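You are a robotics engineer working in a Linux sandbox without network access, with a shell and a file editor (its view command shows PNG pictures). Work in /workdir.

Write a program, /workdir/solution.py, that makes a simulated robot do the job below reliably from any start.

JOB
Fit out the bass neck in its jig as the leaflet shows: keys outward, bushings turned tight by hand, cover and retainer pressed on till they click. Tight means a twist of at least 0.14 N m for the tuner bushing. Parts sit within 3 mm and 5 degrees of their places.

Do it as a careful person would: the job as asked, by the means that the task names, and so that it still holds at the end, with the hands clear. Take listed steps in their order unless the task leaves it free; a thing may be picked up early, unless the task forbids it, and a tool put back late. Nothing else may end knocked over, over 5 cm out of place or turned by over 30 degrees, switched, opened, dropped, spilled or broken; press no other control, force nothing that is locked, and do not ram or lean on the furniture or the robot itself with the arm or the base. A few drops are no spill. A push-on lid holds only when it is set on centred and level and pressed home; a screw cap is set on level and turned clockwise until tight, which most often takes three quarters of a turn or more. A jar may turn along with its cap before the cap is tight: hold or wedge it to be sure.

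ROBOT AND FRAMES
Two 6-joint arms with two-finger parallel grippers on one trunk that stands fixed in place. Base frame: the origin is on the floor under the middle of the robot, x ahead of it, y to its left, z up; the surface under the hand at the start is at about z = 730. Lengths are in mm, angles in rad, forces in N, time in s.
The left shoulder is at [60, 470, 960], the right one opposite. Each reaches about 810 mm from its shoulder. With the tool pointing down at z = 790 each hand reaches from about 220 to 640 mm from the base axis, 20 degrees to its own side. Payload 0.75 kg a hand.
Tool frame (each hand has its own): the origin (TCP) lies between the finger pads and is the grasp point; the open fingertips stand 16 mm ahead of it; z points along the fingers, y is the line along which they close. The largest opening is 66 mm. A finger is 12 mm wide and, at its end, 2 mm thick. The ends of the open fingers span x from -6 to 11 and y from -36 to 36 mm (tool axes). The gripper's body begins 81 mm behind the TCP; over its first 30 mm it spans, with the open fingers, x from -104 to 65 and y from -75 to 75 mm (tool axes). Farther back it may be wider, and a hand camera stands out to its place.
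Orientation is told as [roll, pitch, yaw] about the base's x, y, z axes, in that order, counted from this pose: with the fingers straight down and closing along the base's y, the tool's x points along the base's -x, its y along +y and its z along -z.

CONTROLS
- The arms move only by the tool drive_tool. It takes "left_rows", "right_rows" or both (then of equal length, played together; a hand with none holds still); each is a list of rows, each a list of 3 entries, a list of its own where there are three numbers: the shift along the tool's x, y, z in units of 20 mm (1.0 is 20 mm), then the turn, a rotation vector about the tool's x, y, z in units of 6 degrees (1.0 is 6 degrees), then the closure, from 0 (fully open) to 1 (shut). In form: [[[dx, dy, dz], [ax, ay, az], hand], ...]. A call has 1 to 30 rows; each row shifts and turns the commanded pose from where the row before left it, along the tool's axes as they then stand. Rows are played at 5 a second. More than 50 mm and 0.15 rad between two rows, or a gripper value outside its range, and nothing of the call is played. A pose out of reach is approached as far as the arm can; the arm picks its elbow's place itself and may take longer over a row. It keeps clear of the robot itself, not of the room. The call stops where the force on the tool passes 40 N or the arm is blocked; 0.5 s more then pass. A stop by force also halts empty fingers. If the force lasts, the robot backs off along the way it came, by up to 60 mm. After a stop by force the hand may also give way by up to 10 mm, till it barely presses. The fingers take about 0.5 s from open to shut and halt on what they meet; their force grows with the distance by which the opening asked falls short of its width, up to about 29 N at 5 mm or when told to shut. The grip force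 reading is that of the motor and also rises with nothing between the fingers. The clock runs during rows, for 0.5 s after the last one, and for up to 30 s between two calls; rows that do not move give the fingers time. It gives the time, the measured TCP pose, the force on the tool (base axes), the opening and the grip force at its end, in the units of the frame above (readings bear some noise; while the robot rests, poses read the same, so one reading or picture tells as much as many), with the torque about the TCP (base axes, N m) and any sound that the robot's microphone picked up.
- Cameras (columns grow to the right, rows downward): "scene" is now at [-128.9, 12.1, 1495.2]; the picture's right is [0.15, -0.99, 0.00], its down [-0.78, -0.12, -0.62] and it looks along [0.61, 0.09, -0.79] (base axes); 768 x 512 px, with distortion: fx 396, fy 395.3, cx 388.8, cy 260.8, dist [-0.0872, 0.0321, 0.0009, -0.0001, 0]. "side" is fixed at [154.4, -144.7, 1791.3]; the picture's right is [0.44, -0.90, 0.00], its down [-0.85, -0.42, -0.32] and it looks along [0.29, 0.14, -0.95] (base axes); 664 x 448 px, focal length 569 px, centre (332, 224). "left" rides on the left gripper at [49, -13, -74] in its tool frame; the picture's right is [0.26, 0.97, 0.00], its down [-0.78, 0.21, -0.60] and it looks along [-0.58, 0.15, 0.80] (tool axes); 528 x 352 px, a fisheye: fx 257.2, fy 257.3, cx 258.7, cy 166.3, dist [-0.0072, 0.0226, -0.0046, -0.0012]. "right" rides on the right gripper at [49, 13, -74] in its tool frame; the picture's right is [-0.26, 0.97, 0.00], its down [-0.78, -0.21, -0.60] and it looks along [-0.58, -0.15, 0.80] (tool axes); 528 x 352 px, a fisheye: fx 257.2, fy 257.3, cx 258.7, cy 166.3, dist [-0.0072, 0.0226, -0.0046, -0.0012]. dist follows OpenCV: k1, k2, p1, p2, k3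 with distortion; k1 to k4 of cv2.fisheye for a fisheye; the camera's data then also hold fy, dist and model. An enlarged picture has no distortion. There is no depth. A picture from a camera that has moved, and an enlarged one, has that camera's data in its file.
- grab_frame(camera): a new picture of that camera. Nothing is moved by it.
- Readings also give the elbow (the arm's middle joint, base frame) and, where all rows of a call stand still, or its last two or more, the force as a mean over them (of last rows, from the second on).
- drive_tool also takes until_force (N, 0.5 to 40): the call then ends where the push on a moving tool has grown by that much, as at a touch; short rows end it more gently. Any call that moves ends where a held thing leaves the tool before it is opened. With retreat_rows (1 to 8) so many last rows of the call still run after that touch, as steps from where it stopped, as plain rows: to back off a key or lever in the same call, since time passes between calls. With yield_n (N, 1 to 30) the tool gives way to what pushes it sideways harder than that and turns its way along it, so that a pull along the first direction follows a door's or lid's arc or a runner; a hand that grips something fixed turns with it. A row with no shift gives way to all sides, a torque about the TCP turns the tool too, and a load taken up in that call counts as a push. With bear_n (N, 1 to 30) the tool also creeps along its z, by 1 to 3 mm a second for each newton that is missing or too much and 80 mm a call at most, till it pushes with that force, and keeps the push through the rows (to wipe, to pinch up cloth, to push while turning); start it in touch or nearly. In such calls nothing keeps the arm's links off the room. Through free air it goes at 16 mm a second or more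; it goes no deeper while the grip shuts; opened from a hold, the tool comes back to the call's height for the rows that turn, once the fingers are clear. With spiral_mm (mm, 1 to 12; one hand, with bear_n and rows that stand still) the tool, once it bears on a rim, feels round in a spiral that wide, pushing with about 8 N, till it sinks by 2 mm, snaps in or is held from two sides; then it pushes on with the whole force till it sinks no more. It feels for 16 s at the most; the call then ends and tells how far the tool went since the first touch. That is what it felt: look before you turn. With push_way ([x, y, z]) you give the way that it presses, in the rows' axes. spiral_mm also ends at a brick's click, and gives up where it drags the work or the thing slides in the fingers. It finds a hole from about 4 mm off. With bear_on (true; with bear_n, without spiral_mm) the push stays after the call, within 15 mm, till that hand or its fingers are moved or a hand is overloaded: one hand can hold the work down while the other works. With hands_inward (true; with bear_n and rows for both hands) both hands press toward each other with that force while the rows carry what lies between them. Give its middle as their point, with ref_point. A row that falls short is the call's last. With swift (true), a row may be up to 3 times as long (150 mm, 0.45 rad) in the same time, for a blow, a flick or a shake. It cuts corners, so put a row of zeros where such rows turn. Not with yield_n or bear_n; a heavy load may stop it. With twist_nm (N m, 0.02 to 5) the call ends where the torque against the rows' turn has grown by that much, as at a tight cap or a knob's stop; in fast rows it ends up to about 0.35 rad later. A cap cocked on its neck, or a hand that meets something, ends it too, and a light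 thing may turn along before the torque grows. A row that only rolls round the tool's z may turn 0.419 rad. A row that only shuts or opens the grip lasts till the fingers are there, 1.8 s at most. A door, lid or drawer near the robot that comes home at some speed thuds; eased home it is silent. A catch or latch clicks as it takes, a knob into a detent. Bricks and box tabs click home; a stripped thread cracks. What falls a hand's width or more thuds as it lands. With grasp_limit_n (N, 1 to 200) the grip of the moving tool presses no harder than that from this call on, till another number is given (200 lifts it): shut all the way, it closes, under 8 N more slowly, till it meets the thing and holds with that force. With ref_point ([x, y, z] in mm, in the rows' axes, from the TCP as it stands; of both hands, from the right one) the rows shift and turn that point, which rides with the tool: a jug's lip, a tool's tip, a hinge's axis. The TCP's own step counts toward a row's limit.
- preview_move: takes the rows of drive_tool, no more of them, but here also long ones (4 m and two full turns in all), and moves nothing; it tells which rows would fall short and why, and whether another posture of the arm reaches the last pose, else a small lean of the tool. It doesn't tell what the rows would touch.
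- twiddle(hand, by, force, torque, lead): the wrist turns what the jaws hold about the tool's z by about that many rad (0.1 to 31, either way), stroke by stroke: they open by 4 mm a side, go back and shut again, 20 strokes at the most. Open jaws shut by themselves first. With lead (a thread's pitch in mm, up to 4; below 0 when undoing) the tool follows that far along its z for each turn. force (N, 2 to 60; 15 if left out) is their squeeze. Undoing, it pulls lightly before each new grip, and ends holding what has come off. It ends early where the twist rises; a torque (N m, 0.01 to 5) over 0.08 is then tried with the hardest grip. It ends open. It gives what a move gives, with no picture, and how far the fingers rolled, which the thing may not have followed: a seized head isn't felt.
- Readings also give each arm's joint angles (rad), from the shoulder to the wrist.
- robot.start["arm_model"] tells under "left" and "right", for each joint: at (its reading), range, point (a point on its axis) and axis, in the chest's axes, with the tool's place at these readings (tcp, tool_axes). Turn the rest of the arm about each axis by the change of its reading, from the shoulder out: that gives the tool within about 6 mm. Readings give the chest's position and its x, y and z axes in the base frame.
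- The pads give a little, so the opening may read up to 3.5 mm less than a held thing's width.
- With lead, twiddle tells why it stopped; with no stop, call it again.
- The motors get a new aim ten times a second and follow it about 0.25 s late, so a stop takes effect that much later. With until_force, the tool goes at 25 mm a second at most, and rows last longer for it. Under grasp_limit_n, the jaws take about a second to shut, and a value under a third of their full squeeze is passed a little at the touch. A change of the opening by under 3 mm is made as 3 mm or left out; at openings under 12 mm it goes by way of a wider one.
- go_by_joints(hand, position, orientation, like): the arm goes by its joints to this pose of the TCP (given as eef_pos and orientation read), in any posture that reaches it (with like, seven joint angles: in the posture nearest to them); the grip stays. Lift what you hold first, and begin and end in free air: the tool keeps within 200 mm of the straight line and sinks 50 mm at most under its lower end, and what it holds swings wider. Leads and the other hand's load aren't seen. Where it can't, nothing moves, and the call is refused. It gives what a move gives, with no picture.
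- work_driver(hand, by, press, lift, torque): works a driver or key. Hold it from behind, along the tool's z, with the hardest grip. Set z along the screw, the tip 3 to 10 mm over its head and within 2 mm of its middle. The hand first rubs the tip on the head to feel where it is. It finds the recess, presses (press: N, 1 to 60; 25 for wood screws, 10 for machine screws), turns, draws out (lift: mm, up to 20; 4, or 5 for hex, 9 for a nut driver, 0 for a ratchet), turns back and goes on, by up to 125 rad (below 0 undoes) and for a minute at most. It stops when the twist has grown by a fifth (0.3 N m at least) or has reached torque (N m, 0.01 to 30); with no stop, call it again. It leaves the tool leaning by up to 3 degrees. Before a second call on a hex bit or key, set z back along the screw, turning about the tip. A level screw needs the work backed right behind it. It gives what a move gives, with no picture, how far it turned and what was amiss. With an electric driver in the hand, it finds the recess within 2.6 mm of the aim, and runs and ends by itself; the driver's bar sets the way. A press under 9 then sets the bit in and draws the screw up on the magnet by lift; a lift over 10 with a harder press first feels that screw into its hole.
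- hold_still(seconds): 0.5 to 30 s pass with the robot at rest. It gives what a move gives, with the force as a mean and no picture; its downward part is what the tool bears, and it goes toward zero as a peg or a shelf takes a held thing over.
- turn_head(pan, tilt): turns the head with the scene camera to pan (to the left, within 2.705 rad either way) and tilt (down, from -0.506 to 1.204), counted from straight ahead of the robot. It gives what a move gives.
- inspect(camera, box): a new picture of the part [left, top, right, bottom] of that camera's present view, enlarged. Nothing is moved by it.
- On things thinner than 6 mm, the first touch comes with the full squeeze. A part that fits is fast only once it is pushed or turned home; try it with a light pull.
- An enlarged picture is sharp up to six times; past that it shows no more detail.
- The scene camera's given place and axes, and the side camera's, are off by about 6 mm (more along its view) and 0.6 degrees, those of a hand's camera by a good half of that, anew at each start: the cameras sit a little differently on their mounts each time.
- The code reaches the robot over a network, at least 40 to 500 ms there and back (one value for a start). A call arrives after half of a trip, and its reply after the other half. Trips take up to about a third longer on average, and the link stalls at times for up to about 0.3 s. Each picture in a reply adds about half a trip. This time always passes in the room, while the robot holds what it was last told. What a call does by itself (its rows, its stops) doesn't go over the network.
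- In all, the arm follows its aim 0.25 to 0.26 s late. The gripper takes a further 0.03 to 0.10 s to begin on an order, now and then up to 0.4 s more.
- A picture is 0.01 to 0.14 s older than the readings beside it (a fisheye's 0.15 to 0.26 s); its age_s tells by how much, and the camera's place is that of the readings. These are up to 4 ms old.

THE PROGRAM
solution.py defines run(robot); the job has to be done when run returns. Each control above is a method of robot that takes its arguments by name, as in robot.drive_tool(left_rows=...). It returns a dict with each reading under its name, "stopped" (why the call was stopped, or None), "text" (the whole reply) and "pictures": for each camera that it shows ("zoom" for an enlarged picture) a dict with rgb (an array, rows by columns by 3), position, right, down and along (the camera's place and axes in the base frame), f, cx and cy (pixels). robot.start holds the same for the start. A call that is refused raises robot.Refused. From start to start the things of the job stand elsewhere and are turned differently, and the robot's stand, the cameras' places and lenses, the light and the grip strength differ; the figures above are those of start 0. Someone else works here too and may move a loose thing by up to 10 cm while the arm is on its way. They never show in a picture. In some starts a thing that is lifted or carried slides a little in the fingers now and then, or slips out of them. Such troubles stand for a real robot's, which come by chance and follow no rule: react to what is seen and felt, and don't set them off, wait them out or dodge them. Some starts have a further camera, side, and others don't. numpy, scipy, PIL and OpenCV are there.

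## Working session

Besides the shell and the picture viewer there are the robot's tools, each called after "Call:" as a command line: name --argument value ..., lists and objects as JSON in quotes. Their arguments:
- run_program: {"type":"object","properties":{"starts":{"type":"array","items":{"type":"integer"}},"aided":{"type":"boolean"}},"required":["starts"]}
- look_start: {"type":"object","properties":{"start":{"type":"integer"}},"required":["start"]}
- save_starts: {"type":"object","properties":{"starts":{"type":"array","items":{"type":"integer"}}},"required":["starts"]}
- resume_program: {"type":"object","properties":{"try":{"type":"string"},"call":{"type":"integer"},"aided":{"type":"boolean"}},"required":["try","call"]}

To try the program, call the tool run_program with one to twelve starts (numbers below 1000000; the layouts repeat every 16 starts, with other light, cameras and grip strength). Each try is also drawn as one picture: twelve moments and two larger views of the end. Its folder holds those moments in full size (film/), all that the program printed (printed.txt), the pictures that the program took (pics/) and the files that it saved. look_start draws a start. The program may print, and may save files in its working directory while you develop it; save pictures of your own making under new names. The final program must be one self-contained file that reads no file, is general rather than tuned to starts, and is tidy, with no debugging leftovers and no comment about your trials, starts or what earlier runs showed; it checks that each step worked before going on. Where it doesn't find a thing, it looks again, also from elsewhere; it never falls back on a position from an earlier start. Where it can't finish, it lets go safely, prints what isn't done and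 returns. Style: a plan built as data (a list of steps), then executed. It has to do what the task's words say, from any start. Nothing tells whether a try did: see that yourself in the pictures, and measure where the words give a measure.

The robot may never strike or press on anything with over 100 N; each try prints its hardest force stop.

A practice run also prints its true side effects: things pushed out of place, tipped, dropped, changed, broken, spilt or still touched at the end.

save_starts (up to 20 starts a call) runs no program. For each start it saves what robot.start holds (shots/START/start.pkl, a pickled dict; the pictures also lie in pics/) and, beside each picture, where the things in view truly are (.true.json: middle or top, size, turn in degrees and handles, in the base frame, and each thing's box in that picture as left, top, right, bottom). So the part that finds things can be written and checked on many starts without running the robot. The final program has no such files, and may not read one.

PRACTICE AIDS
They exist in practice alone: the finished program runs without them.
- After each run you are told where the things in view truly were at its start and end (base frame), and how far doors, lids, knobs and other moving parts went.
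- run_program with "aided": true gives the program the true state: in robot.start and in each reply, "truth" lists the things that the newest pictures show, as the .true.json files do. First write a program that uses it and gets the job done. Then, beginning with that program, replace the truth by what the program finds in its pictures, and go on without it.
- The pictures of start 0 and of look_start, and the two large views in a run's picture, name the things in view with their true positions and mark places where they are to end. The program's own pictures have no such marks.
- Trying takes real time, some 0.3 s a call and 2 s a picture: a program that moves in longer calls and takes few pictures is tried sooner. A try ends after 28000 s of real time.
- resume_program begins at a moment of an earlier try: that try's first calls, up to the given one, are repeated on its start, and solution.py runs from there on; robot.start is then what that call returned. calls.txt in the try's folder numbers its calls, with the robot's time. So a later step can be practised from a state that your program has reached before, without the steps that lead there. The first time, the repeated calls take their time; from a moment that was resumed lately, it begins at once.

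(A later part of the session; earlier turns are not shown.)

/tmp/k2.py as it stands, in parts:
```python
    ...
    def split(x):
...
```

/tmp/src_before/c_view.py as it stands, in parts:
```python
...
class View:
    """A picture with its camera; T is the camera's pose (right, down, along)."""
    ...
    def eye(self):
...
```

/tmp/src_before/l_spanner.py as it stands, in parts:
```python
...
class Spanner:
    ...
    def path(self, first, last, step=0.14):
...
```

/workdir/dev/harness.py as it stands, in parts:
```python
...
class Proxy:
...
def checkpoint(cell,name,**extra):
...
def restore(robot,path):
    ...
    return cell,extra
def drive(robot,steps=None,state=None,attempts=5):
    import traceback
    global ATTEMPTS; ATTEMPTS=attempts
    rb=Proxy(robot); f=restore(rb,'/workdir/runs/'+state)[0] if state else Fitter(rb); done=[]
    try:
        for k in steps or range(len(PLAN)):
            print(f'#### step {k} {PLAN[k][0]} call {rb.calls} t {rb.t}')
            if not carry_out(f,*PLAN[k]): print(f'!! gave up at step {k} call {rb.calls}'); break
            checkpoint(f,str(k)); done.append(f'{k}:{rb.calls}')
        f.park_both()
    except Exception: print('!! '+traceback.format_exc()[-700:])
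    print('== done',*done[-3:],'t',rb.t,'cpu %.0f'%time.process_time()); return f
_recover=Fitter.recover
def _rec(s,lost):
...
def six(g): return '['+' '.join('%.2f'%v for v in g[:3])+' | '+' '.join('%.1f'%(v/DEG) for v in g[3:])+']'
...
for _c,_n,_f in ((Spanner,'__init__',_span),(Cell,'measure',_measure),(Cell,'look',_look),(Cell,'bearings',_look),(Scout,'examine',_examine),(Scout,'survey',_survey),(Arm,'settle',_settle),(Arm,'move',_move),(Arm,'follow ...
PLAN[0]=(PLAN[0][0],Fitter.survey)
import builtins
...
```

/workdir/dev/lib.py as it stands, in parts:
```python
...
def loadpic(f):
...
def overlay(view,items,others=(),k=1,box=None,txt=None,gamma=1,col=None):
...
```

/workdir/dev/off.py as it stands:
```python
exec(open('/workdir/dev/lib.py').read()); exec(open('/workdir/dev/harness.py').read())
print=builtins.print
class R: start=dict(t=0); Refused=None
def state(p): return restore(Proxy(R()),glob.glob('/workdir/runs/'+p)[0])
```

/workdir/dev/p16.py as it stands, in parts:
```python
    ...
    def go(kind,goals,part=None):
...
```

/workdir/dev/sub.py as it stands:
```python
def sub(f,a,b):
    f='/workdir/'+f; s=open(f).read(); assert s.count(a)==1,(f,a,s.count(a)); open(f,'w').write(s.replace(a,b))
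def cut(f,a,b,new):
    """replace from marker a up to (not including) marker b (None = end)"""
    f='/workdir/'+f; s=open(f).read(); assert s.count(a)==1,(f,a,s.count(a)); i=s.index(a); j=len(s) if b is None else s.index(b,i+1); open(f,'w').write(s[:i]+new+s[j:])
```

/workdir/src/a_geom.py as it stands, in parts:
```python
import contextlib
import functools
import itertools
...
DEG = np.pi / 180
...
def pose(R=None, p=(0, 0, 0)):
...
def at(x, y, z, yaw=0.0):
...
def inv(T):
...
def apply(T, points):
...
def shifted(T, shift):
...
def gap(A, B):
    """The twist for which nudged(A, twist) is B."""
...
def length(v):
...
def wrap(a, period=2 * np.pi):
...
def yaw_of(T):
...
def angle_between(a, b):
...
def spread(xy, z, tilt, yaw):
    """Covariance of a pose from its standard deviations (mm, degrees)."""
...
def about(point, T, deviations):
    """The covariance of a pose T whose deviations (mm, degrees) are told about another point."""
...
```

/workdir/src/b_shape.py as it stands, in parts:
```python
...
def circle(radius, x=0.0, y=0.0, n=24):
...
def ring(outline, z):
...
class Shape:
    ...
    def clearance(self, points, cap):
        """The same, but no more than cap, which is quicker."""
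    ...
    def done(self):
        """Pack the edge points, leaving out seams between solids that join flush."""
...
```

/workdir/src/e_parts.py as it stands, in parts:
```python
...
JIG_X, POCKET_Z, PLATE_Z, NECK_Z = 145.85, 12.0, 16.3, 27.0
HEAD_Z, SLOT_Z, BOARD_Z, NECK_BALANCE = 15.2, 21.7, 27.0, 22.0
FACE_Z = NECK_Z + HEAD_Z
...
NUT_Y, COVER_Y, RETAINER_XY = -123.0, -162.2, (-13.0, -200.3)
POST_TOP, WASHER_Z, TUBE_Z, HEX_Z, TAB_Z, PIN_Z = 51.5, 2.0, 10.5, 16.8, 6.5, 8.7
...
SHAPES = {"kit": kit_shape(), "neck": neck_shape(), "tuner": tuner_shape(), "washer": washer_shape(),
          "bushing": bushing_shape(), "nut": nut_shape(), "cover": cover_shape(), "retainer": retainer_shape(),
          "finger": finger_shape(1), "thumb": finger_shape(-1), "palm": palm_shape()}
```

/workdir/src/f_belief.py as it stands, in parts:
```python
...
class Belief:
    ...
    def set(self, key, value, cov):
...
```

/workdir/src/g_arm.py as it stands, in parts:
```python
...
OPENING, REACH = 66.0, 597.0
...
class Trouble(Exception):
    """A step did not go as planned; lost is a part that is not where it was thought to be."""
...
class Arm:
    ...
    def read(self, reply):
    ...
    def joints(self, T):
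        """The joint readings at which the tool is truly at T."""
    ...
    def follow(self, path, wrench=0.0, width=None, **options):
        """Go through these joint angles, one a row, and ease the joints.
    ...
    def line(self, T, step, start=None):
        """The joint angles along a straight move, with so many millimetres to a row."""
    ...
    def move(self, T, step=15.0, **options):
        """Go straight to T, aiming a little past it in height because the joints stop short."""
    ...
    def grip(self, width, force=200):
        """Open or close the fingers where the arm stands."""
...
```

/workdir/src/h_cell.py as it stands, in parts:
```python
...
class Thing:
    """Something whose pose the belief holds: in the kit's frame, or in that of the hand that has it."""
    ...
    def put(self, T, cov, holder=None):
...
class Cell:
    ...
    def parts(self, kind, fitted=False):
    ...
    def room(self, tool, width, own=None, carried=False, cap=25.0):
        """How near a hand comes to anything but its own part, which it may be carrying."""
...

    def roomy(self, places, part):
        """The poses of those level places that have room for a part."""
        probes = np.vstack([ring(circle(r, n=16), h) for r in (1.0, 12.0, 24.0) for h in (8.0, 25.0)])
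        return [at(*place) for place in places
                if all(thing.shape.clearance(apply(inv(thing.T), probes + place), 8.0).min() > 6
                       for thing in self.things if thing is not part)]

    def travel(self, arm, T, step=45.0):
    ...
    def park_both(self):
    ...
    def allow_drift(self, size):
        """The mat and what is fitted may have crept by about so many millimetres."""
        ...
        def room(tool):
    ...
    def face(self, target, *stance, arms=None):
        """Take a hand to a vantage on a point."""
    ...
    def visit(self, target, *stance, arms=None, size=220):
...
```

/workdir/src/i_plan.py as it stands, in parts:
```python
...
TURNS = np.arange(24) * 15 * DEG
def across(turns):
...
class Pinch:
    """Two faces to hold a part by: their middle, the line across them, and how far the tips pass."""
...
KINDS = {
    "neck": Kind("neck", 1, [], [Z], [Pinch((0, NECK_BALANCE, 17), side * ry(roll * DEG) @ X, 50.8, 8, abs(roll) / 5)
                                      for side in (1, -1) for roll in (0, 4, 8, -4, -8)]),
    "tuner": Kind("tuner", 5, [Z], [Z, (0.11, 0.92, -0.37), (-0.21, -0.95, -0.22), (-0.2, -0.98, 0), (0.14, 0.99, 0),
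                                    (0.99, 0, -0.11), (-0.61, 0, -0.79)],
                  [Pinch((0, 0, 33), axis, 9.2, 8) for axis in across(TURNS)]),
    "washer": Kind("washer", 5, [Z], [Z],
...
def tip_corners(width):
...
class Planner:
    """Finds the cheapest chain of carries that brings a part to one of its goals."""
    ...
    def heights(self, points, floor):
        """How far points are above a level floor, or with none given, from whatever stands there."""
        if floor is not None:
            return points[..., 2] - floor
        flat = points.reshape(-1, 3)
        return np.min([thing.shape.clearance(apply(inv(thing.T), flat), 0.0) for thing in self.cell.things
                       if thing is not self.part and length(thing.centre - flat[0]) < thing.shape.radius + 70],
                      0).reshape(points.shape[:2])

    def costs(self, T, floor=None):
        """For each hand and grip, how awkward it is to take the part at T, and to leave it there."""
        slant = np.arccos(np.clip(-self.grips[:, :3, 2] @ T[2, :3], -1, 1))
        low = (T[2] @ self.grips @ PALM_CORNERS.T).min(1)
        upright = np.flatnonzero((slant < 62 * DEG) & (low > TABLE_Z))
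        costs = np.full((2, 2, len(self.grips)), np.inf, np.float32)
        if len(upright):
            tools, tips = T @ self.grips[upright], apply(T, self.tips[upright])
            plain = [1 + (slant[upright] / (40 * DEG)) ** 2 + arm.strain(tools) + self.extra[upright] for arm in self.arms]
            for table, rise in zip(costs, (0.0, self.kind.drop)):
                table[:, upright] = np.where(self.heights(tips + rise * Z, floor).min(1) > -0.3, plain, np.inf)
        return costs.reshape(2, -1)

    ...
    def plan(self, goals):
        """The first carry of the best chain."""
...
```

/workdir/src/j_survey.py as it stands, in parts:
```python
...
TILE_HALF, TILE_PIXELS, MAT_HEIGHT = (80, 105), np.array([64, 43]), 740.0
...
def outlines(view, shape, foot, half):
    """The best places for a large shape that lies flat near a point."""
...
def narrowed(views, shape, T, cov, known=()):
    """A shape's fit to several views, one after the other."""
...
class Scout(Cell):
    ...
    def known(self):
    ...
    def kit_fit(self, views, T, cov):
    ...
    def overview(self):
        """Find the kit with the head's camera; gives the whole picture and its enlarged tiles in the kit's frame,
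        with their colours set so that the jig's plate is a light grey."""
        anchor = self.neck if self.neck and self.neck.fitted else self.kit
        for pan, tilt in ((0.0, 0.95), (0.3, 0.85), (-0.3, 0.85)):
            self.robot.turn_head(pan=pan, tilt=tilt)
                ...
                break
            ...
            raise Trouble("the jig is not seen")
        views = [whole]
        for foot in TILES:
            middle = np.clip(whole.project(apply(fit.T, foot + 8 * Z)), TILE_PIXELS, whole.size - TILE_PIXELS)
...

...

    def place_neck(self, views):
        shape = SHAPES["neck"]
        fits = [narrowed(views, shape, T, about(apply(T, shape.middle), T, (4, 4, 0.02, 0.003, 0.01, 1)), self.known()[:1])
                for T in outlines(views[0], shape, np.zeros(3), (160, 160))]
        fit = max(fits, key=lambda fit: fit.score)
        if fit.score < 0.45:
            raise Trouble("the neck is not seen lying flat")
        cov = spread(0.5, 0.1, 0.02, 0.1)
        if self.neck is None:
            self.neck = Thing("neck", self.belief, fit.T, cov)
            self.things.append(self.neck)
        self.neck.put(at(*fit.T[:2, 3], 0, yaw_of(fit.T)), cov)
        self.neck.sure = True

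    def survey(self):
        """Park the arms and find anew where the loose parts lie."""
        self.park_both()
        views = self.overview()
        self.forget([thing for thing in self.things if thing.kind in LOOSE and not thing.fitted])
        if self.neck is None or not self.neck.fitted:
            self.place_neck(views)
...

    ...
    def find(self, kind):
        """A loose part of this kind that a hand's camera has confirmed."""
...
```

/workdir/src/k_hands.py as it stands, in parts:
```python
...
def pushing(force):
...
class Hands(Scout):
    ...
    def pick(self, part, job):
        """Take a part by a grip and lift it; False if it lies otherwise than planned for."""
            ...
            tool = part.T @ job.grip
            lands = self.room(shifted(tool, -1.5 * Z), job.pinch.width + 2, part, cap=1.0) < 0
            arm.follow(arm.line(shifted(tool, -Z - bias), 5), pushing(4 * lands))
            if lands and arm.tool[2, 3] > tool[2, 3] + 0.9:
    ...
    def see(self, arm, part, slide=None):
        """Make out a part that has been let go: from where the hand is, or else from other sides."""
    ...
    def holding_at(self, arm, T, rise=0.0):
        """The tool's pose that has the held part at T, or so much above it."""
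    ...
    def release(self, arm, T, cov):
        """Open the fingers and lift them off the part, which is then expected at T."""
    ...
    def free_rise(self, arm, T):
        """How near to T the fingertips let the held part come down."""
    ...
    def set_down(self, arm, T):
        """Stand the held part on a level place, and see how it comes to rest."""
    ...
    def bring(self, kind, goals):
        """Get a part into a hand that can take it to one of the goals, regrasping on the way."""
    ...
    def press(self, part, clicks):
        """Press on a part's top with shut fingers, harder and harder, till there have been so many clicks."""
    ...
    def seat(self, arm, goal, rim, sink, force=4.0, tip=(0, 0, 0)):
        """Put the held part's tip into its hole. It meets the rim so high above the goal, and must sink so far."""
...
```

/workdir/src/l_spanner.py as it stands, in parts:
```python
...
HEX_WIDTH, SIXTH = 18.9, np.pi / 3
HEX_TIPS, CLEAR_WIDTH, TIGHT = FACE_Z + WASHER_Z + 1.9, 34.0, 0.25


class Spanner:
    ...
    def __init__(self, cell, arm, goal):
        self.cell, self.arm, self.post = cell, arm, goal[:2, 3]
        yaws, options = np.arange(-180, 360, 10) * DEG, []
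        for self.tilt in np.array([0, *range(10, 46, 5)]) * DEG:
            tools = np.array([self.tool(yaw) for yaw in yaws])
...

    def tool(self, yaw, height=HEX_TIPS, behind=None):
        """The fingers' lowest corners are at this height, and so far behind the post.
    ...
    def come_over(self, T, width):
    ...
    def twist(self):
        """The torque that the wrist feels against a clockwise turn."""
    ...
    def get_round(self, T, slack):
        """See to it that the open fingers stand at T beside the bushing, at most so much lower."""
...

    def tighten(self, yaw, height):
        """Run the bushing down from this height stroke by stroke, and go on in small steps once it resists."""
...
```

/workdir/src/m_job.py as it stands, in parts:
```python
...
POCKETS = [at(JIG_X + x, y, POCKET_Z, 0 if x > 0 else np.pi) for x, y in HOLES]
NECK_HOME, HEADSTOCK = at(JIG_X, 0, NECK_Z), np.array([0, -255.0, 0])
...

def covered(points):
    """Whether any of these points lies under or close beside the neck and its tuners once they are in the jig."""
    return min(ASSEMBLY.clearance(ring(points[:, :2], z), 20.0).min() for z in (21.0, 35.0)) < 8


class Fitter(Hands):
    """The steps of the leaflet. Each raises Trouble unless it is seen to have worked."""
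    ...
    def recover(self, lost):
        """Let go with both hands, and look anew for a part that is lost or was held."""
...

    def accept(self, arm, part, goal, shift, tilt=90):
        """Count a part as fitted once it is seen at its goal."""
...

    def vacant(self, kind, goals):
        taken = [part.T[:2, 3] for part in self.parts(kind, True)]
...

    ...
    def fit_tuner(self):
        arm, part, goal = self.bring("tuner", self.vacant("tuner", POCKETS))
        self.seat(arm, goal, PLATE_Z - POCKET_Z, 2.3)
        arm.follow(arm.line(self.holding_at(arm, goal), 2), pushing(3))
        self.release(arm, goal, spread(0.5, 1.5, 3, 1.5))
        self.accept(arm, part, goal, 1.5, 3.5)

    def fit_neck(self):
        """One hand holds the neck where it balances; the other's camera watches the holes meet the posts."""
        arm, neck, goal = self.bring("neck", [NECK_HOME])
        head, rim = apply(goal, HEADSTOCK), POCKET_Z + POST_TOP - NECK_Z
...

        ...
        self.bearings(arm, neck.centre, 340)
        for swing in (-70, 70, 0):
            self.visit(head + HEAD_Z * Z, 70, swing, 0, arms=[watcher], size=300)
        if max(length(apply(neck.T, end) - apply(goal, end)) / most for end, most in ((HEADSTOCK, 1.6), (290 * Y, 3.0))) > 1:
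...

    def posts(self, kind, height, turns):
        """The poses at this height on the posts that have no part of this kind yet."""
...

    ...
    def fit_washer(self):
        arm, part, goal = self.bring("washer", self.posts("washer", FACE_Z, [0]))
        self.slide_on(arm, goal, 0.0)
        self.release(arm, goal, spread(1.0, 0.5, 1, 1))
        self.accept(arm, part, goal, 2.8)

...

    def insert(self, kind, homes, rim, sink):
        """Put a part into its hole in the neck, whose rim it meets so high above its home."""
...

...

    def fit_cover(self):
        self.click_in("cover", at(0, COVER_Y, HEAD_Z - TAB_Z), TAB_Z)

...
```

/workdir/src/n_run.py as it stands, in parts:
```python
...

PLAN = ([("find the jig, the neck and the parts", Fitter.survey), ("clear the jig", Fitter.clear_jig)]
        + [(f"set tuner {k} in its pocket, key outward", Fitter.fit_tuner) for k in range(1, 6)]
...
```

```bash
cd /workdir && cat > dev/fake.py <<'E'
exec(open('/workdir/dev/off.py').read())
class Fake:
    """replays the k-th scene picture of a run and the tiles after it"""
    def __init__(s,run,k=-1):
        d=glob.glob(f'/workdir/runs/{run}')[0]; fs=sorted(glob.glob(d+'/pics/*.png'),key=lambda f:int(os.path.basename(f).split('_')[0]))
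        i=[j for j,f in enumerate(fs) if 'scene' in f][k]; s.fs=[fs[i]]+[f for f in fs[i+1:] if 'zoom' in f][:24]
        s.start=pickle.load(open('/workdir/shots/10/start.pkl','rb')); s.Refused=None
    def turn_head(s,**k): return {'text':''}
    def grab_frame(s,camera): s.k=0; return {'text':'','pictures':{'scene':loadpic(s.fs[0])}}
    def inspect(s,**k): s.k+=1; return {'text':'','pictures':{'zoom':loadpic(s.fs[s.k])}}
E
cat > /tmp/t1.py <<'E'
exec(open('/workdir/dev/fake.py').read())
ims=[]
for run,k in (('048_start11',-1),('047_start7',-1),('048_start11',1)):
    f=Fitter(Proxy(Fake(run,k))); t0=time.time(); views=f.overview(); shape=SHAPES['neck']; print(run,'overview',time.time()-t0)
    best=None
    for h,doubts in [(0,(4,4,.02,.003,.01,1))]+[(h,(5,5,8,2,8,1)) for h in (0,25,50)]:
        t0=time.time()
        fits=[narrowed(views,shape,T,about(apply(T,shape.middle),T,doubts),f.known()[:1]) for T in outlines(views[0],shape,np.array([70,0,h]),(230,160))[:2]]
        for ft in fits: print('  ',h,'%.2f %.0f'%(ft.score,ft.span),six(gap(np.eye(4),ft.T)),np.sqrt(np.diag(np.linalg.inv(ft.information)))*[1,1,1,57,57,57],'%.1f'%(time.time()-t0))
        best=max(fits+([best] if best else []),key=lambda x:x.score)
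    ims.append(overlay(views[0],[(shape,best.T)],k=2,box=(130,60,630,330)))
cv2.imwrite('/tmp/a.png',np.vstack(ims[:2]))
E
python /tmp/t1.py; grep -A12 -i "truly" runs/047_start7/printed.txt | head
```

```text
048_start11 overview 9.967220783233643
   0 0.39 11463 [58.20 -0.53 0.25 | -0.0 -0.0 1.5] [0.04 0.03 0.02 0.   0.01 0.01] 9.5
   0 0.15 10253 [75.78 65.82 0.00 | 0.0 0.0 -1.5] [4.   4.   0.02 0.   0.01 0.99] 9.5
   0 0.90 12446 [64.96 -1.53 10.97 | -0.4 -18.8 0.8] [0.04 0.01 0.04 0.01 0.05 0.01] 11.1
   0 0.29 7993 [86.39 55.05 -6.39 | -11.1 -26.3 -3.5] [0.49 0.24 0.72 0.14 0.29 0.08] 11.1
   25 0.90 12447 [64.95 -1.53 10.98 | -0.4 -18.8 0.8] [0.04 0.01 0.04 0.01 0.05 0.01] 6.1
   25 0.18 9749 [50.07 -21.78 36.12 | -32.8 24.1 172.3] [2.16 0.82 3.4  0.31 0.55 0.25] 6.1
   50 0.56 12842 [39.99 -38.97 54.06 | -0.7 -19.8 0.7] [0.15 0.06 0.22 0.03 0.09 0.02] 3.7
   50 0.87 12464 [64.99 -1.49 10.76 | -0.4 -18.5 0.8] [0.04 0.01 0.04 0.01 0.05 0.01] 3.7Traceback (most recent call last):
  File "/tmp/t1.py", line 4, in <module>
    f=Fitter(Proxy(Fake(run,k))); t0=time.time(); views=f.overview(); shape=SHAPES['neck']; print(run,'overview',time.time()-t0)
                                                        ~~~~~~~~~~^^
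  File "/workdir/src/j_survey.py", line 225, in overview
    raise Trouble("the jig is not seen")
Trouble: the jig is not seen
```

```bash
cd /workdir && ls runs/047_start7/pics | grep "scene.png"; dev/lg 047_start7 270 400 | cut -c1-150 | head -40; python - <<'E'
import cv2,glob
fs=sorted(glob.glob('/workdir/runs/047_start7/pics/*scene.png'))
cv2.imwrite('/tmp/a.png',cv2.resize(cv2.imread(fs[-1]),None,fx=1.7,fy=1.7,interpolation=cv2.INTER_CUBIC))
E
```

```text
000_scene.png
005_scene.png
366_scene.png
[270] look r kit:0.90/1201 neck:0.93/734 tuner:0.64/1180 d[0.02 0.26 -0.81 | 1.3 0.4 -0.7]
#### step 7 lay the neck over the posts call 270 t 647.9
[270] t=647.9 plan neck left final=True from [0. 0. -0.] to [146. 0. 27.] tilt 25 25 w=50.8 d=8 cpu 0.0
[274] look l kit:0.83/161 neck:0.87/1562
[275] settle 1x [-0.83 0.29 -0.53]
[276] look l kit:0.79/152 neck:0.87/1550
[278] grip 0 -> 49.8 32.9
[279] move [1.06 -0.55 -0.49] F [3.5 -3.1 -8.1]
[280] look l kit:0.87/312 neck:0.87/1655
[282] look r kit:0.92/1050
[283] move [0.47 -0.15 0.38] F [-1. 1.4 -9.7]
[284] look l kit:0.77/266 neck:0.84/1130
[286] look r kit:0.89/431 neck:0.80/992
[289] settle 3x [1.29 0.41 2.18]
[290] look r kit:0.90/494 neck:0.88/953
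[291] move [0.78 -0.66 3.36] F [-9.7 6.4 -6.4]
[292] look r kit:0.91/490 neck:0.87/913
[293] move [-4.72 2.36 -23.16] F [7.6 -5. -10.8]
[296] settle 3x [-0.23 -0.93 -2.32]
[297] look r kit:0.83/470 neck:0.79/971 d[-0.22 -1.24 1.89 | -4.1 0.5 -0.0]
[298] move [2.93 -1.25 12.16] F [-3.6 3.2 -6.]
[299] look r kit:0.89/511 tuner:0.00/0! neck:0.88/933
[300] move [-1.45 1.06 -10.55] F [0. -1.2 -10.2]
[302] settle 2x [0.13 0.61 0.66]
[303] look r kit:0.85/487 neck:0.86/966 d[0.10 -0.39 0.53 | -2.3 -0.2 -0.0]
[304] move [2.54 -0.59 8.63] F [-3.8 2.8 -6.5]
[305] look r kit:0.91/493 neck:0.88/925
[306] move [-0.57 0.19 -10.12] F [6.8 -6.4 -8.]
[307] settle 1x [0.49 -0.28 -0.61]
[308] look r kit:0.85/485 neck:0.81/975 d[-0.30 -0.58 1.80 | -2.7 0.5 -0.1]
[309] move [2.73 -1.16 8.64] F [-2. 1.7 -6.3]
[310] look r kit:0.91/494 neck:0.88/916 d[-0.21 0.51 -0.80 | 0.1 -0.2 0.1]
Could not lay the neck over the posts: a place is out of reach.
!! at call 310
[314] grip 62 -> 61.9 0.0
[315] t=739.7 plan neck left final=True from [141. 2. 50.] to [146. 0. 27.] tilt 30 30 w=50.8 d=8 cpu 0.0
[318] look l kit:0.76/293 neck:0.23/1756!
Could not lay the neck over the posts: a neck is not where it was seen.
!! at call 318
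[319] grip 66 -> 65.9 0.1
```

View /tmp/a.png

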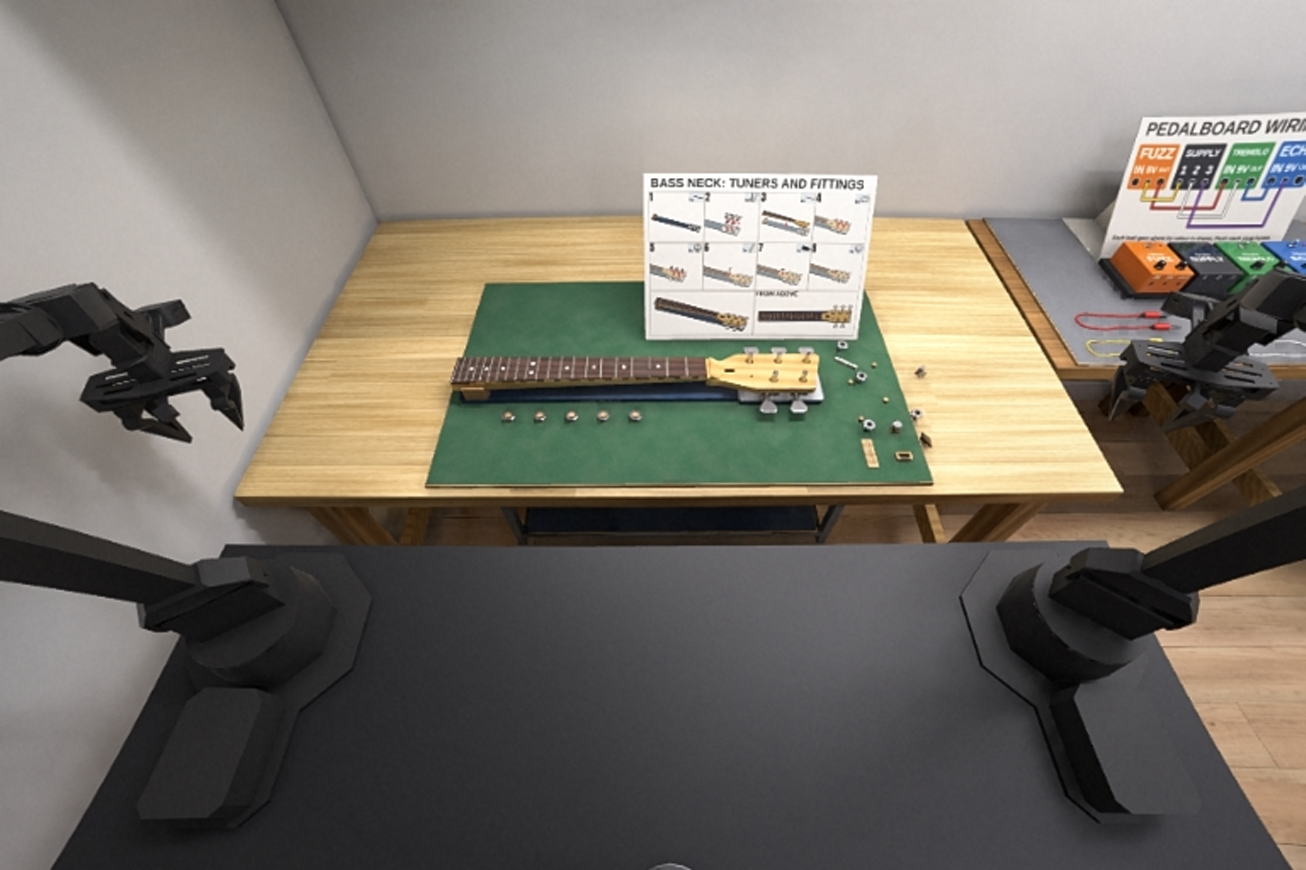

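```bash
cd /workdir && cat > /tmp/ed.py <<'E'
exec(open('/workdir/dev/sub.py').read())
# --- tight criterion
sub('src/l_spanner.py','HEX_TIPS, CLEAR_WIDTH, TIGHT = FACE_Z + WASHER_Z + 1.9, 34.0, 0.25\n',
'''HEX_TIPS, CLEAR_WIDTH = FACE_Z + WASHER_Z + 1.9, 34.0
# Readings of the twist, which hold about 0.05 N m of the wrist's own friction.
SNUG, FIRM, TIGHT = 0.13, 0.19, 0.245
''')
cut('src/l_spanner.py','    def tighten(self',None,'''    def tight(self, twists):
        """Whether the twist has stayed high, or is firm enough for the hexagon to prise the fingers apart."""
        prised = self.arm.width > self.flats + 0.55
        return len(twists) > 2 and np.mean(twists[-3:]) > TIGHT or len(twists) > 1 and prised and np.mean(twists[-2:]) > FIRM

    def stroke(self, yaw):
        """Turn from a heading toward the end of the swing, in small steps while the bushing resists.
        Gives the heading reached and whether the bushing is tight."""
        arm, trim, twists = self.arm, self.arm.trim.copy(), []
        while yaw > self.end + DEG:
            if self.snug:
                yaw = max(yaw - 4 * DEG, self.end)
                self.swing(yaw)
                twists.append(self.twist())
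                self.snug = len(twists) < 7 or max(twists[-4:]) > SNUG
            else:
                self.snug, twists = self.swing(self.end, twist_nm=SNUG), []
                yaw = min(self.heading(), yaw) if self.snug else self.end
            arm.trim = trim.copy()
            if arm.width < HEX_WIDTH - 4:
                break
            self.flats = min(self.flats, arm.width)
            if self.tight(twists):
                return yaw, True
        return yaw, False

    def tighten(self, yaw, height):
        """Run the bushing down from this height, stroke by stroke, till it is tight."""
        arm, turns = self.arm, 0.0
        yaw = self.start - (self.start - yaw) % SIXTH
        self.come_over(self.tool(yaw), CLEAR_WIDTH)
        for _ in range(60):
            rise = 0.6 * np.clip(height - turns - 1.3, 0, 3)
            self.get_round(self.tool(yaw, HEX_TIPS + rise), 1.2 + rise)
            reached, tight = self.stroke(yaw)
            if tight:
                arm.grip(CLEAR_WIDTH)
                return arm.move(shifted(arm.tool, 30 * Z), 9)
            turns += (yaw - reached) / (2 * np.pi) * (abs(arm.width + 1 - HEX_WIDTH) < 1.2)
            if turns > 7:
                break
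            rise, trim = 0.6 * np.clip(height - turns - 1.3, 0, 3), arm.trim.copy()
            back = [arm.joints(self.tool(heading, HEX_TIPS + rise))
                    for heading in np.linspace(reached, self.start, int((self.start - reached) / 0.14) + 2)[1:]]
            arm.follow(back, width=CLEAR_WIDTH)
            arm.trim, yaw = trim + 0.4 * np.clip(back[-1] - arm.q, -0.008, 0.008), self.start
        raise Trouble("a bushing does not get tight")
''')
sub('src/l_spanner.py','''        self.cell, self.arm, self.post = cell, arm, goal[:2, 3]
''','''        self.cell, self.arm, self.post = cell, arm, goal[:2, 3]
        self.snug, self.flats = False, OPENING
''')
# --- landing push only where the fingertips land
sub('src/k_hands.py','''            lands = self.room(shifted(tool, -1.5 * Z), job.pinch.width + 2, part, cap=1.0) < 0
''','''            lands = self.clearance(apply(shifted(tool, -1.5 * Z), tip_corners(job.pinch.width + 2)), part, 1.0).min() < 0
''')
sub('src/h_cell.py','''    def roomy(self, places, part):
        """The poses of those level places that have room for a part."""
        probes = np.vstack([ring(circle(r, n=16), h) for r in (1.0, 12.0, 24.0) for h in (8.0, 25.0)])
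        return [at(*place) for place in places
                if all(thing.shape.clearance(apply(inv(thing.T), probes + place), 8.0).min() > 6
                       for thing in self.things if thing is not part)]
''','''    def clearance(self, points, own, cap):
        """How far each of these points, which lie close together, is from all but one thing, if less than cap."""
        return np.min([thing.shape.clearance(apply(inv(thing.T), points), cap) for thing in self.things
                       if thing is not own and length(thing.centre - points[0]) < thing.shape.radius + 70], 0)

    def roomy(self, places, part):
        """The poses of those level places that have room for a part."""
        probes = np.vstack([ring(circle(r, n=16), h) for r in (1.0, 12.0, 24.0) for h in (8.0, 25.0)])
        return [at(*place) for place in places if self.clearance(probes + place, part, 8.0).min() > 6]
''')
cut('src/i_plan.py','''        flat = points.reshape(-1, 3)
''','''    def costs(''','''        return self.cell.clearance(points.reshape(-1, 3), self.part, 0.0).reshape(points.shape[:2])

''')
sub('src/i_plan.py','''[Pinch((0, 0, 33), axis, 9.2, 8) for axis in across(TURNS)]),''',
'''[Pinch((0, 0, height), axis, 9.2, depth, cost) for axis in across(TURNS)
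                   for height, depth, cost in ((33, 8, 0), (48, 4, 2))]),''')
# --- overview with the known place, neck in any pose
cut('src/j_survey.py','''        anchor = self.neck if self.neck and''','''        views = [whole]
''','''        before = [] if self.kit_place is None else [self.kit_place]
        for pan, tilt in ((0.0, 0.95), (0.3, 0.85), (-0.3, 0.85)):
            self.robot.turn_head(pan=pan, tilt=tilt)
            whole = View(self.robot.grab_frame(camera="scene")["pictures"]["scene"])
            places = before + outlines(whole, self.kit.shape, np.array([500, 0, MAT_HEIGHT]), (350, 450))
            fit = max((self.kit_fit([whole], T, spread(8, 8, 0.8, 1.5)) for T in places), key=lambda fit: fit.score)
            if fit.score > (0.3 if before else 0.45):
                break
        else:
            raise Trouble("the jig is not seen")
''')
cut('src/j_survey.py','''    def place_neck(self''','''    def survey(self''','''    def place_neck(self, views):
        """Find the neck: flat on the mat, or else on whatever it has come to rest on."""
        shape, fits = SHAPES["neck"], []
        for height, doubts in ((0, (4, 4, 0.02, 0.003, 0.01, 1)), *((height, (5, 5, 8, 2, 8, 1)) for height in (20, 0, 40, 60))):
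            fits += [narrowed(views, shape, T, about(apply(T, shape.middle), T, doubts), self.known()[:1])
                     for T in outlines(views[0], shape, np.array([60, 0, height]), (220, 160))]
            fit = max(fits, key=lambda fit: fit.score)
            if fit.score > 0.7:
                break
        if fit.score < 0.45:
            raise Trouble("the neck is not seen")
        flat = abs(fit.T[2, 3]) < 1 and fit.T[2, 2] > np.cos(DEG)
        cov = spread(0.5, 0.1, 0.02, 0.1) if flat else spread(1, 1, 0.3, 0.15)
        if self.neck is None:
            self.neck = Thing("neck", self.belief, fit.T, cov)
            self.things.append(self.neck)
        self.neck.put(at(*fit.T[:2, 3], 0, yaw_of(fit.T)) if flat else fit.T, cov)
        self.neck.sure = True

''')
# --- neck step
sub('src/m_job.py','''    def fit_neck(self):
        """One hand holds the neck where it balances; the other's camera watches the holes meet the posts."""
''','''    def recheck(self, *kinds):
        """Look again at the fitted parts of these kinds; one that has left its place counts as loose again."""
        for part in [part for kind in kinds for part in self.parts(kind, True)]:
            part.fitted = False
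            self.accept(self.face(part.centre, 80), part, part.T, 2.5, 5)

    def neck_is_home(self, arms=None):
        """Whether the neck is seen to lie in the jig at both of its ends."""
        def worst():
            return max(length(apply(self.neck.T, end) - apply(NECK_HOME, end)) / most
                       for end, most in ((HEADSTOCK, 1.6), (290 * Y, 3.0)))

        if worst() < 3:
            for swing in (-70, 70, 0):
                self.visit(apply(NECK_HOME, HEADSTOCK + HEAD_Z * Z), 70, swing, 0, arms=arms, size=300)
        return worst() < 1

    def fit_neck(self):
        self.find("neck")
        if not self.neck_is_home():
            if self.neck.T[0, 3] < JIG_X - 60:
                self.recheck("tuner")
            if not self.neck_is_home([self.lay_neck()]):
                raise Trouble("the neck does not sit right")
        self.neck.fitted = True

    def lay_neck(self):
        """One hand holds the neck where it balances; the other, which is returned, watches the holes meet the posts."""
''')
cut('src/m_job.py','''        for swing in (-70, 70, 0):
            self.visit(head + HEAD_Z * Z, 70''','''    def posts(''','''        return watcher

''')
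sub('src/m_job.py','''    def fit_cover(self):''','''    def check_all(self):
        self.recheck("nut", "cover", "retainer")

    def fit_cover(self):''')
cut('src/n_run.py','PLAN = (',None,'''# A step with a kind is done as long as so many parts of that kind are fitted; any other, once it has worked.
Step = collections.namedtuple("Step", "name action kind count", defaults=(None, 1))
FIVE = range(1, 6)
PLAN = [
    Step("find the jig, the neck and the parts", Fitter.survey),
    Step("clear the jig", Fitter.clear_jig),
    *(Step(f"set tuner {k} in its pocket, key outward", Fitter.fit_tuner, "tuner", k) for k in FIVE),
    Step("lay the neck over the posts", Fitter.fit_neck, "neck"),
    *(Step(f"put washer {k} on its post", Fitter.fit_washer, "washer", k) for k in FIVE),
    *(Step(f"turn bushing {k} tight", Fitter.fit_bushing, "bushing", k) for k in FIVE),
    Step("set the nut in its slot", Fitter.fit_nut, "nut"),
    Step("press the cover on", Fitter.fit_cover, "cover"),
    Step("press the retainer on", Fitter.fit_retainer, "retainer"),
    Step("see that the small parts still sit", Fitter.check_all),
]
ATTEMPTS = 6


def attempt(fitter, step):
    """Whether a step works; if not, both hands let go."""
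    fitter.allow_drift(0.3)
    try:
        step.action(fitter)
    except (Trouble, fitter.robot.Refused) as trouble:
        print(f"Could not {step.name}: {trouble}.")
        fitter.recover(getattr(trouble, "lost", None))
        return False
    return True


def run(robot):
    fitter, worked, tries = Fitter(robot), set(), collections.Counter()
    while True:
        undone = [step for step in PLAN if (len(fitter.parts(step.kind, True)) < step.count if step.kind else step not in worked)]
        if not undone or tries[undone[0]] == ATTEMPTS:
            break
        tries[undone[0]] += 1
        if attempt(fitter, undone[0]):
            worked.add(undone[0])
    with contextlib.suppress(Trouble, robot.Refused):
        fitter.park_both()
    print("Not done: " + "; ".join(step.name for step in undone) + "." if undone else "The neck is fitted out.")
''')
sub('src/a_geom.py','import contextlib\n','import collections\nimport contextlib\n')
cut('dev/harness.py','def drive(robot','_recover=','''def drive(robot,steps=None,state=None,attempts=5,first=0):
    import traceback
    rb=Proxy(robot); f=restore(rb,'/workdir/runs/'+state)[0] if state else Fitter(rb); done=[]; worked={0,1} if state else set(); tries=collections.Counter()
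    try:
        while True:
            todo=[k for k in (steps or range(len(PLAN))) if (len(f.parts(PLAN[k].kind,True))<PLAN[k].count if PLAN[k].kind else k not in worked)]
            if not todo: break
            k=todo[0]
            if tries[k]==attempts: print(f'!! gave up at step {k} call {rb.calls}'); break
            tries[k]+=1
            print(f'#### step {k} {PLAN[k][0]} call {rb.calls} t {rb.t}')
            if attempt(f,PLAN[k]): worked.add(k); checkpoint(f,str(k)); done.append(f'{k}:{rb.calls}')
        f.park_both()
    except Exception: print('!! '+traceback.format_exc()[-700:])
    print('== done',*done[-3:],'t',rb.t,'cpu %.0f'%time.process_time()); return f
''')
sub('dev/harness.py','PLAN[0]=(PLAN[0][0],Fitter.survey)','PLAN[0]=PLAN[0]._replace(action=Fitter.survey)')
E
python /tmp/ed.py && cat > /tmp/t1.py <<'E'
exec(open('/workdir/dev/fake.py').read())
for run,k in (('048_start11',-1),('047_start7',-1),('037_start96',-1),('038_start108',-1)):
    f=Fitter(Proxy(Fake(run,k if run[1]=='3' else 1))); views=f.overview()
    f.robot=Proxy(Fake(run,k)); t0=time.time(); views=f.overview(); t1=time.time()
    _n=narrowed; log=[]
    def narrowed(*a): r=_n(*a); log.append('%.2f'%r.score); return r
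    f.place_neck(views); narrowed=_n; print(run,six(gap(np.eye(4),f.neck.T)),log,'%.0f %.0f'%(t1-t0,time.time()-t1))
E
python /tmp/t1.py; python dev/p16.py 7 4
```

```text
048_start11 [64.95 -1.53 10.98 | -0.4 -18.8 0.8] ['0.39', '0.21', '0.15', '0.89', '0.28', '0.30'] 8 15
047_start7 [146.18 0.03 26.16 | 0.0 -0.3 0.3] ['0.31', '0.22', '0.24', '0.82', '0.28', '0.32'] 9 28
037_start96 [-0.01 -0.10 0.00 | 0.0 0.0 0.0] ['0.89', '0.29', '0.15'] 7 7
038_start108 [0.09 -0.03 0.00 | 0.0 0.0 -0.0] ['0.90', '0.24', '0.21'] 7 9
7 tL45:58R15:50 tL25:53R20:53 tL35:55R25:51 tL25:52R25:54 tL25:54R25:54 nL30:56 wR35:54 wL16:50R20:53 wR45:56 wL10:52R25:51 wL15:50R25:51 bR5:49/0x180:51 bR15:49/0x180:53 bR10:51/0x180:54 bR25:50/20x120:53 bR20:54/25x120:56 nR30:54 cR10:57 rR15:51 15s
4 tL30:53R30:54 tL55:57R40:55 tL45:58R35:54 tL30:54R30:54 tL30:53R35:55 nL40:57 wL26:52R25:52 wL26:52R25:52 wL21:54R25:53 wL16:53R30:54 wL16:53R35:55 bR20:52/25x120:54 bR25:53/25x60:54 bR20:55/30x60:52 bR31:54/35x60:54 bR36:55/40x60:56 nR45:58 cR40:57 rR30:54 11s
```

```bash
cd /workdir && cat > /tmp/ed.py <<'E'
exec(open('/workdir/dev/sub.py').read())
sub('src/m_job.py','''

def covered(points):''','''# How far a fitted part may be seen to stand and to lean from its goal (mm, degrees).
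SLACK = {"tuner": (1.5, 3.5), "washer": (2.8, 15), "nut": (2.0, 4.5), "cover": (2.5, 8), "retainer": (2.5, 10)}


def sits(part, goal, ease=1.0):
    shift, tilt = ease * np.array(SLACK[part.kind])
    return (length(gap(goal, part.T)[:3]) < shift and angle_between(goal[:3, 2], part.T[:3, 2]) < tilt * DEG
            and abs(wrap(yaw_of(part.T) - yaw_of(goal), 2 * np.pi / KINDS[part.kind].folds)) < 8 * DEG)


def covered(points):''')
cut('src/m_job.py','    def accept(self','    def vacant(','''    def accept(self, arm, part, goal, ease=1.0):
        """Count a part as fitted only if it is seen at its goal."""
        part.fitted = False
        self.see(arm, part, spread(3, 3, 8, 8))
        if not sits(part, goal, ease):
            raise Trouble(f"the {part.kind} does not sit right")
        part.fitted = True

    def in_place(self, kind, goals):
        """Whether the next part of a kind sits at one of these goals already; it then counts as fitted."""
        part = self.find(kind)
        part.fitted = any(sits(part, goal) for goal in goals)
        return part.fitted

''')
sub('src/m_job.py','''        arm, part, goal = self.bring("tuner", self.vacant("tuner", POCKETS))
''','''        goals = self.vacant("tuner", POCKETS)
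        if self.in_place("tuner", goals):
            return
        arm, part, goal = self.bring("tuner", goals)
''')
sub('src/m_job.py','self.accept(arm, part, goal, 1.5, 3.5)','self.accept(arm, part, goal)')
sub('src/m_job.py','''            part.fitted = False
            self.accept(self.face(part.centre, 80), part, part.T, 2.5, 5)''','''            self.accept(self.face(part.centre, 80), part, part.T, 1.4)''')
sub('src/m_job.py','''        arm, part, goal = self.bring("washer", self.posts("washer", FACE_Z, [0]))
''','''        goals = self.posts("washer", FACE_Z, [0])
        if self.in_place("washer", goals):
            return
        arm, part, goal = self.bring("washer", goals)
''')
sub('src/m_job.py','self.accept(arm, part, goal, 2.8)','self.accept(arm, part, goal)')
cut('src/m_job.py','    def insert(self','    def check_all(','''    def insert(self, kind, goals, rim, sink):
        """Put a part into its hole in the neck, whose rim it meets so high above its goal."""
        arm, part, goal = self.bring(kind, goals)
        self.seat(arm, goal, rim, sink)
        arm.follow(arm.line(self.holding_at(arm, goal, self.free_rise(arm, goal)), 2), pushing(3))
        self.release(arm, goal, spread(0.4, 1.5, 2, 1))
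        return arm, part, goal

    def fit_nut(self):
        goals = [self.neck.T @ at(0, NUT_Y, SLOT_Z, turn) for turn in (0, np.pi)]
        if not self.in_place("nut", goals):
            self.accept(*self.insert("nut", goals, BOARD_Z - SLOT_Z, 3.5))

    def click_in(self, kind, home, rim):
        clicks, goal = self.clicks_due.setdefault(kind, self.clicks + 1), self.neck.T @ home
        if self.clicks >= clicks and self.in_place(kind, [goal]):
            return
        arm, part, goal = self.insert(kind, [goal], rim, 3.0)
        self.see(arm, part, spread(3, 3, 8, 8))
        if length(gap(goal, part.T)[:3] * (1, 1, 0.4)) > 2:
            raise Trouble(f"the {kind} is not in its hole")
        arm = self.press(part, clicks)
        if self.clicks < clicks:
            raise Trouble(f"the {kind} does not click")
        part.put(goal, spread(0.4, 1, 1, 1))
        self.accept(arm, part, goal)

''')
sub('src/m_job.py','''    def check_all(self):
        self.recheck("nut", "cover", "retainer")

''','')
open('/workdir/src/m_job.py','a').write('''
    def check_all(self):
        self.recheck("nut", "cover", "retainer")
''')
E
python /tmp/ed.py && cat > dev/e23.py <<'E'
def run(robot):
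    import traceback
    rb=Proxy(robot); f=Fitter(rb); attempt(f,PLAN[0]); checkpoint(f,'0')
    goals={'bushing':[at(*P[:2,3],FACE_Z+WASHER_Z-TUBE_Z,t) for P in POCKETS for t in TURNS[:4]],'nut':[NECK_HOME@at(0,NUT_Y,SLOT_Z,a) for a in (0,np.pi)],
           'cover':[NECK_HOME@at(0,COVER_Y,HEAD_Z-TAB_Z)],'retainer':[NECK_HOME@at(*RETAINER_XY,HEAD_Z-PIN_Z)]}
    def one(kind):
        for _ in range(8):
            part=f.find(kind); job=Planner(f,part).plan(goals[kind])
            if job.final and kind=='bushing' and part.T[2,2]>.99: part.fitted=True; return
            if f.pick(part,job):
                if job.final:
                    print('== final grip',kind,'call',rb.calls)
                    spots=f.roomy([(x,y,0) for x in (60,110,160,210) for y in (-470,-420,-370)],part)
                    T=min(spots,key=lambda T:length(T[:3,3]-part.T[:3,3])); T=pose(job.goal[:3,:3],T[:3,3]); f.set_down(job.arm,T)
                    for p in f.parts(kind): p.fitted=p.sure and p is f.find(kind) if p.sure else False
                    return
                f.set_down(job.arm,job.goal)
    for kind in ['bushing']*5+['nut','cover','retainer']:
        for n in range(3):
            print(f'#### {kind} call {rb.calls} t {rb.t}')
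            try:
                if attempt(f,Step(kind,lambda f:one(kind))): break
            except Exception: print('!! '+traceback.format_exc()[-600:]); break
        checkpoint(f,f'{kind}{rb.calls}')
    f.park_both(); print('== done',rb.calls,rb.t)
E
dev/mk dev/e23.py
```

```text
(no output)
```

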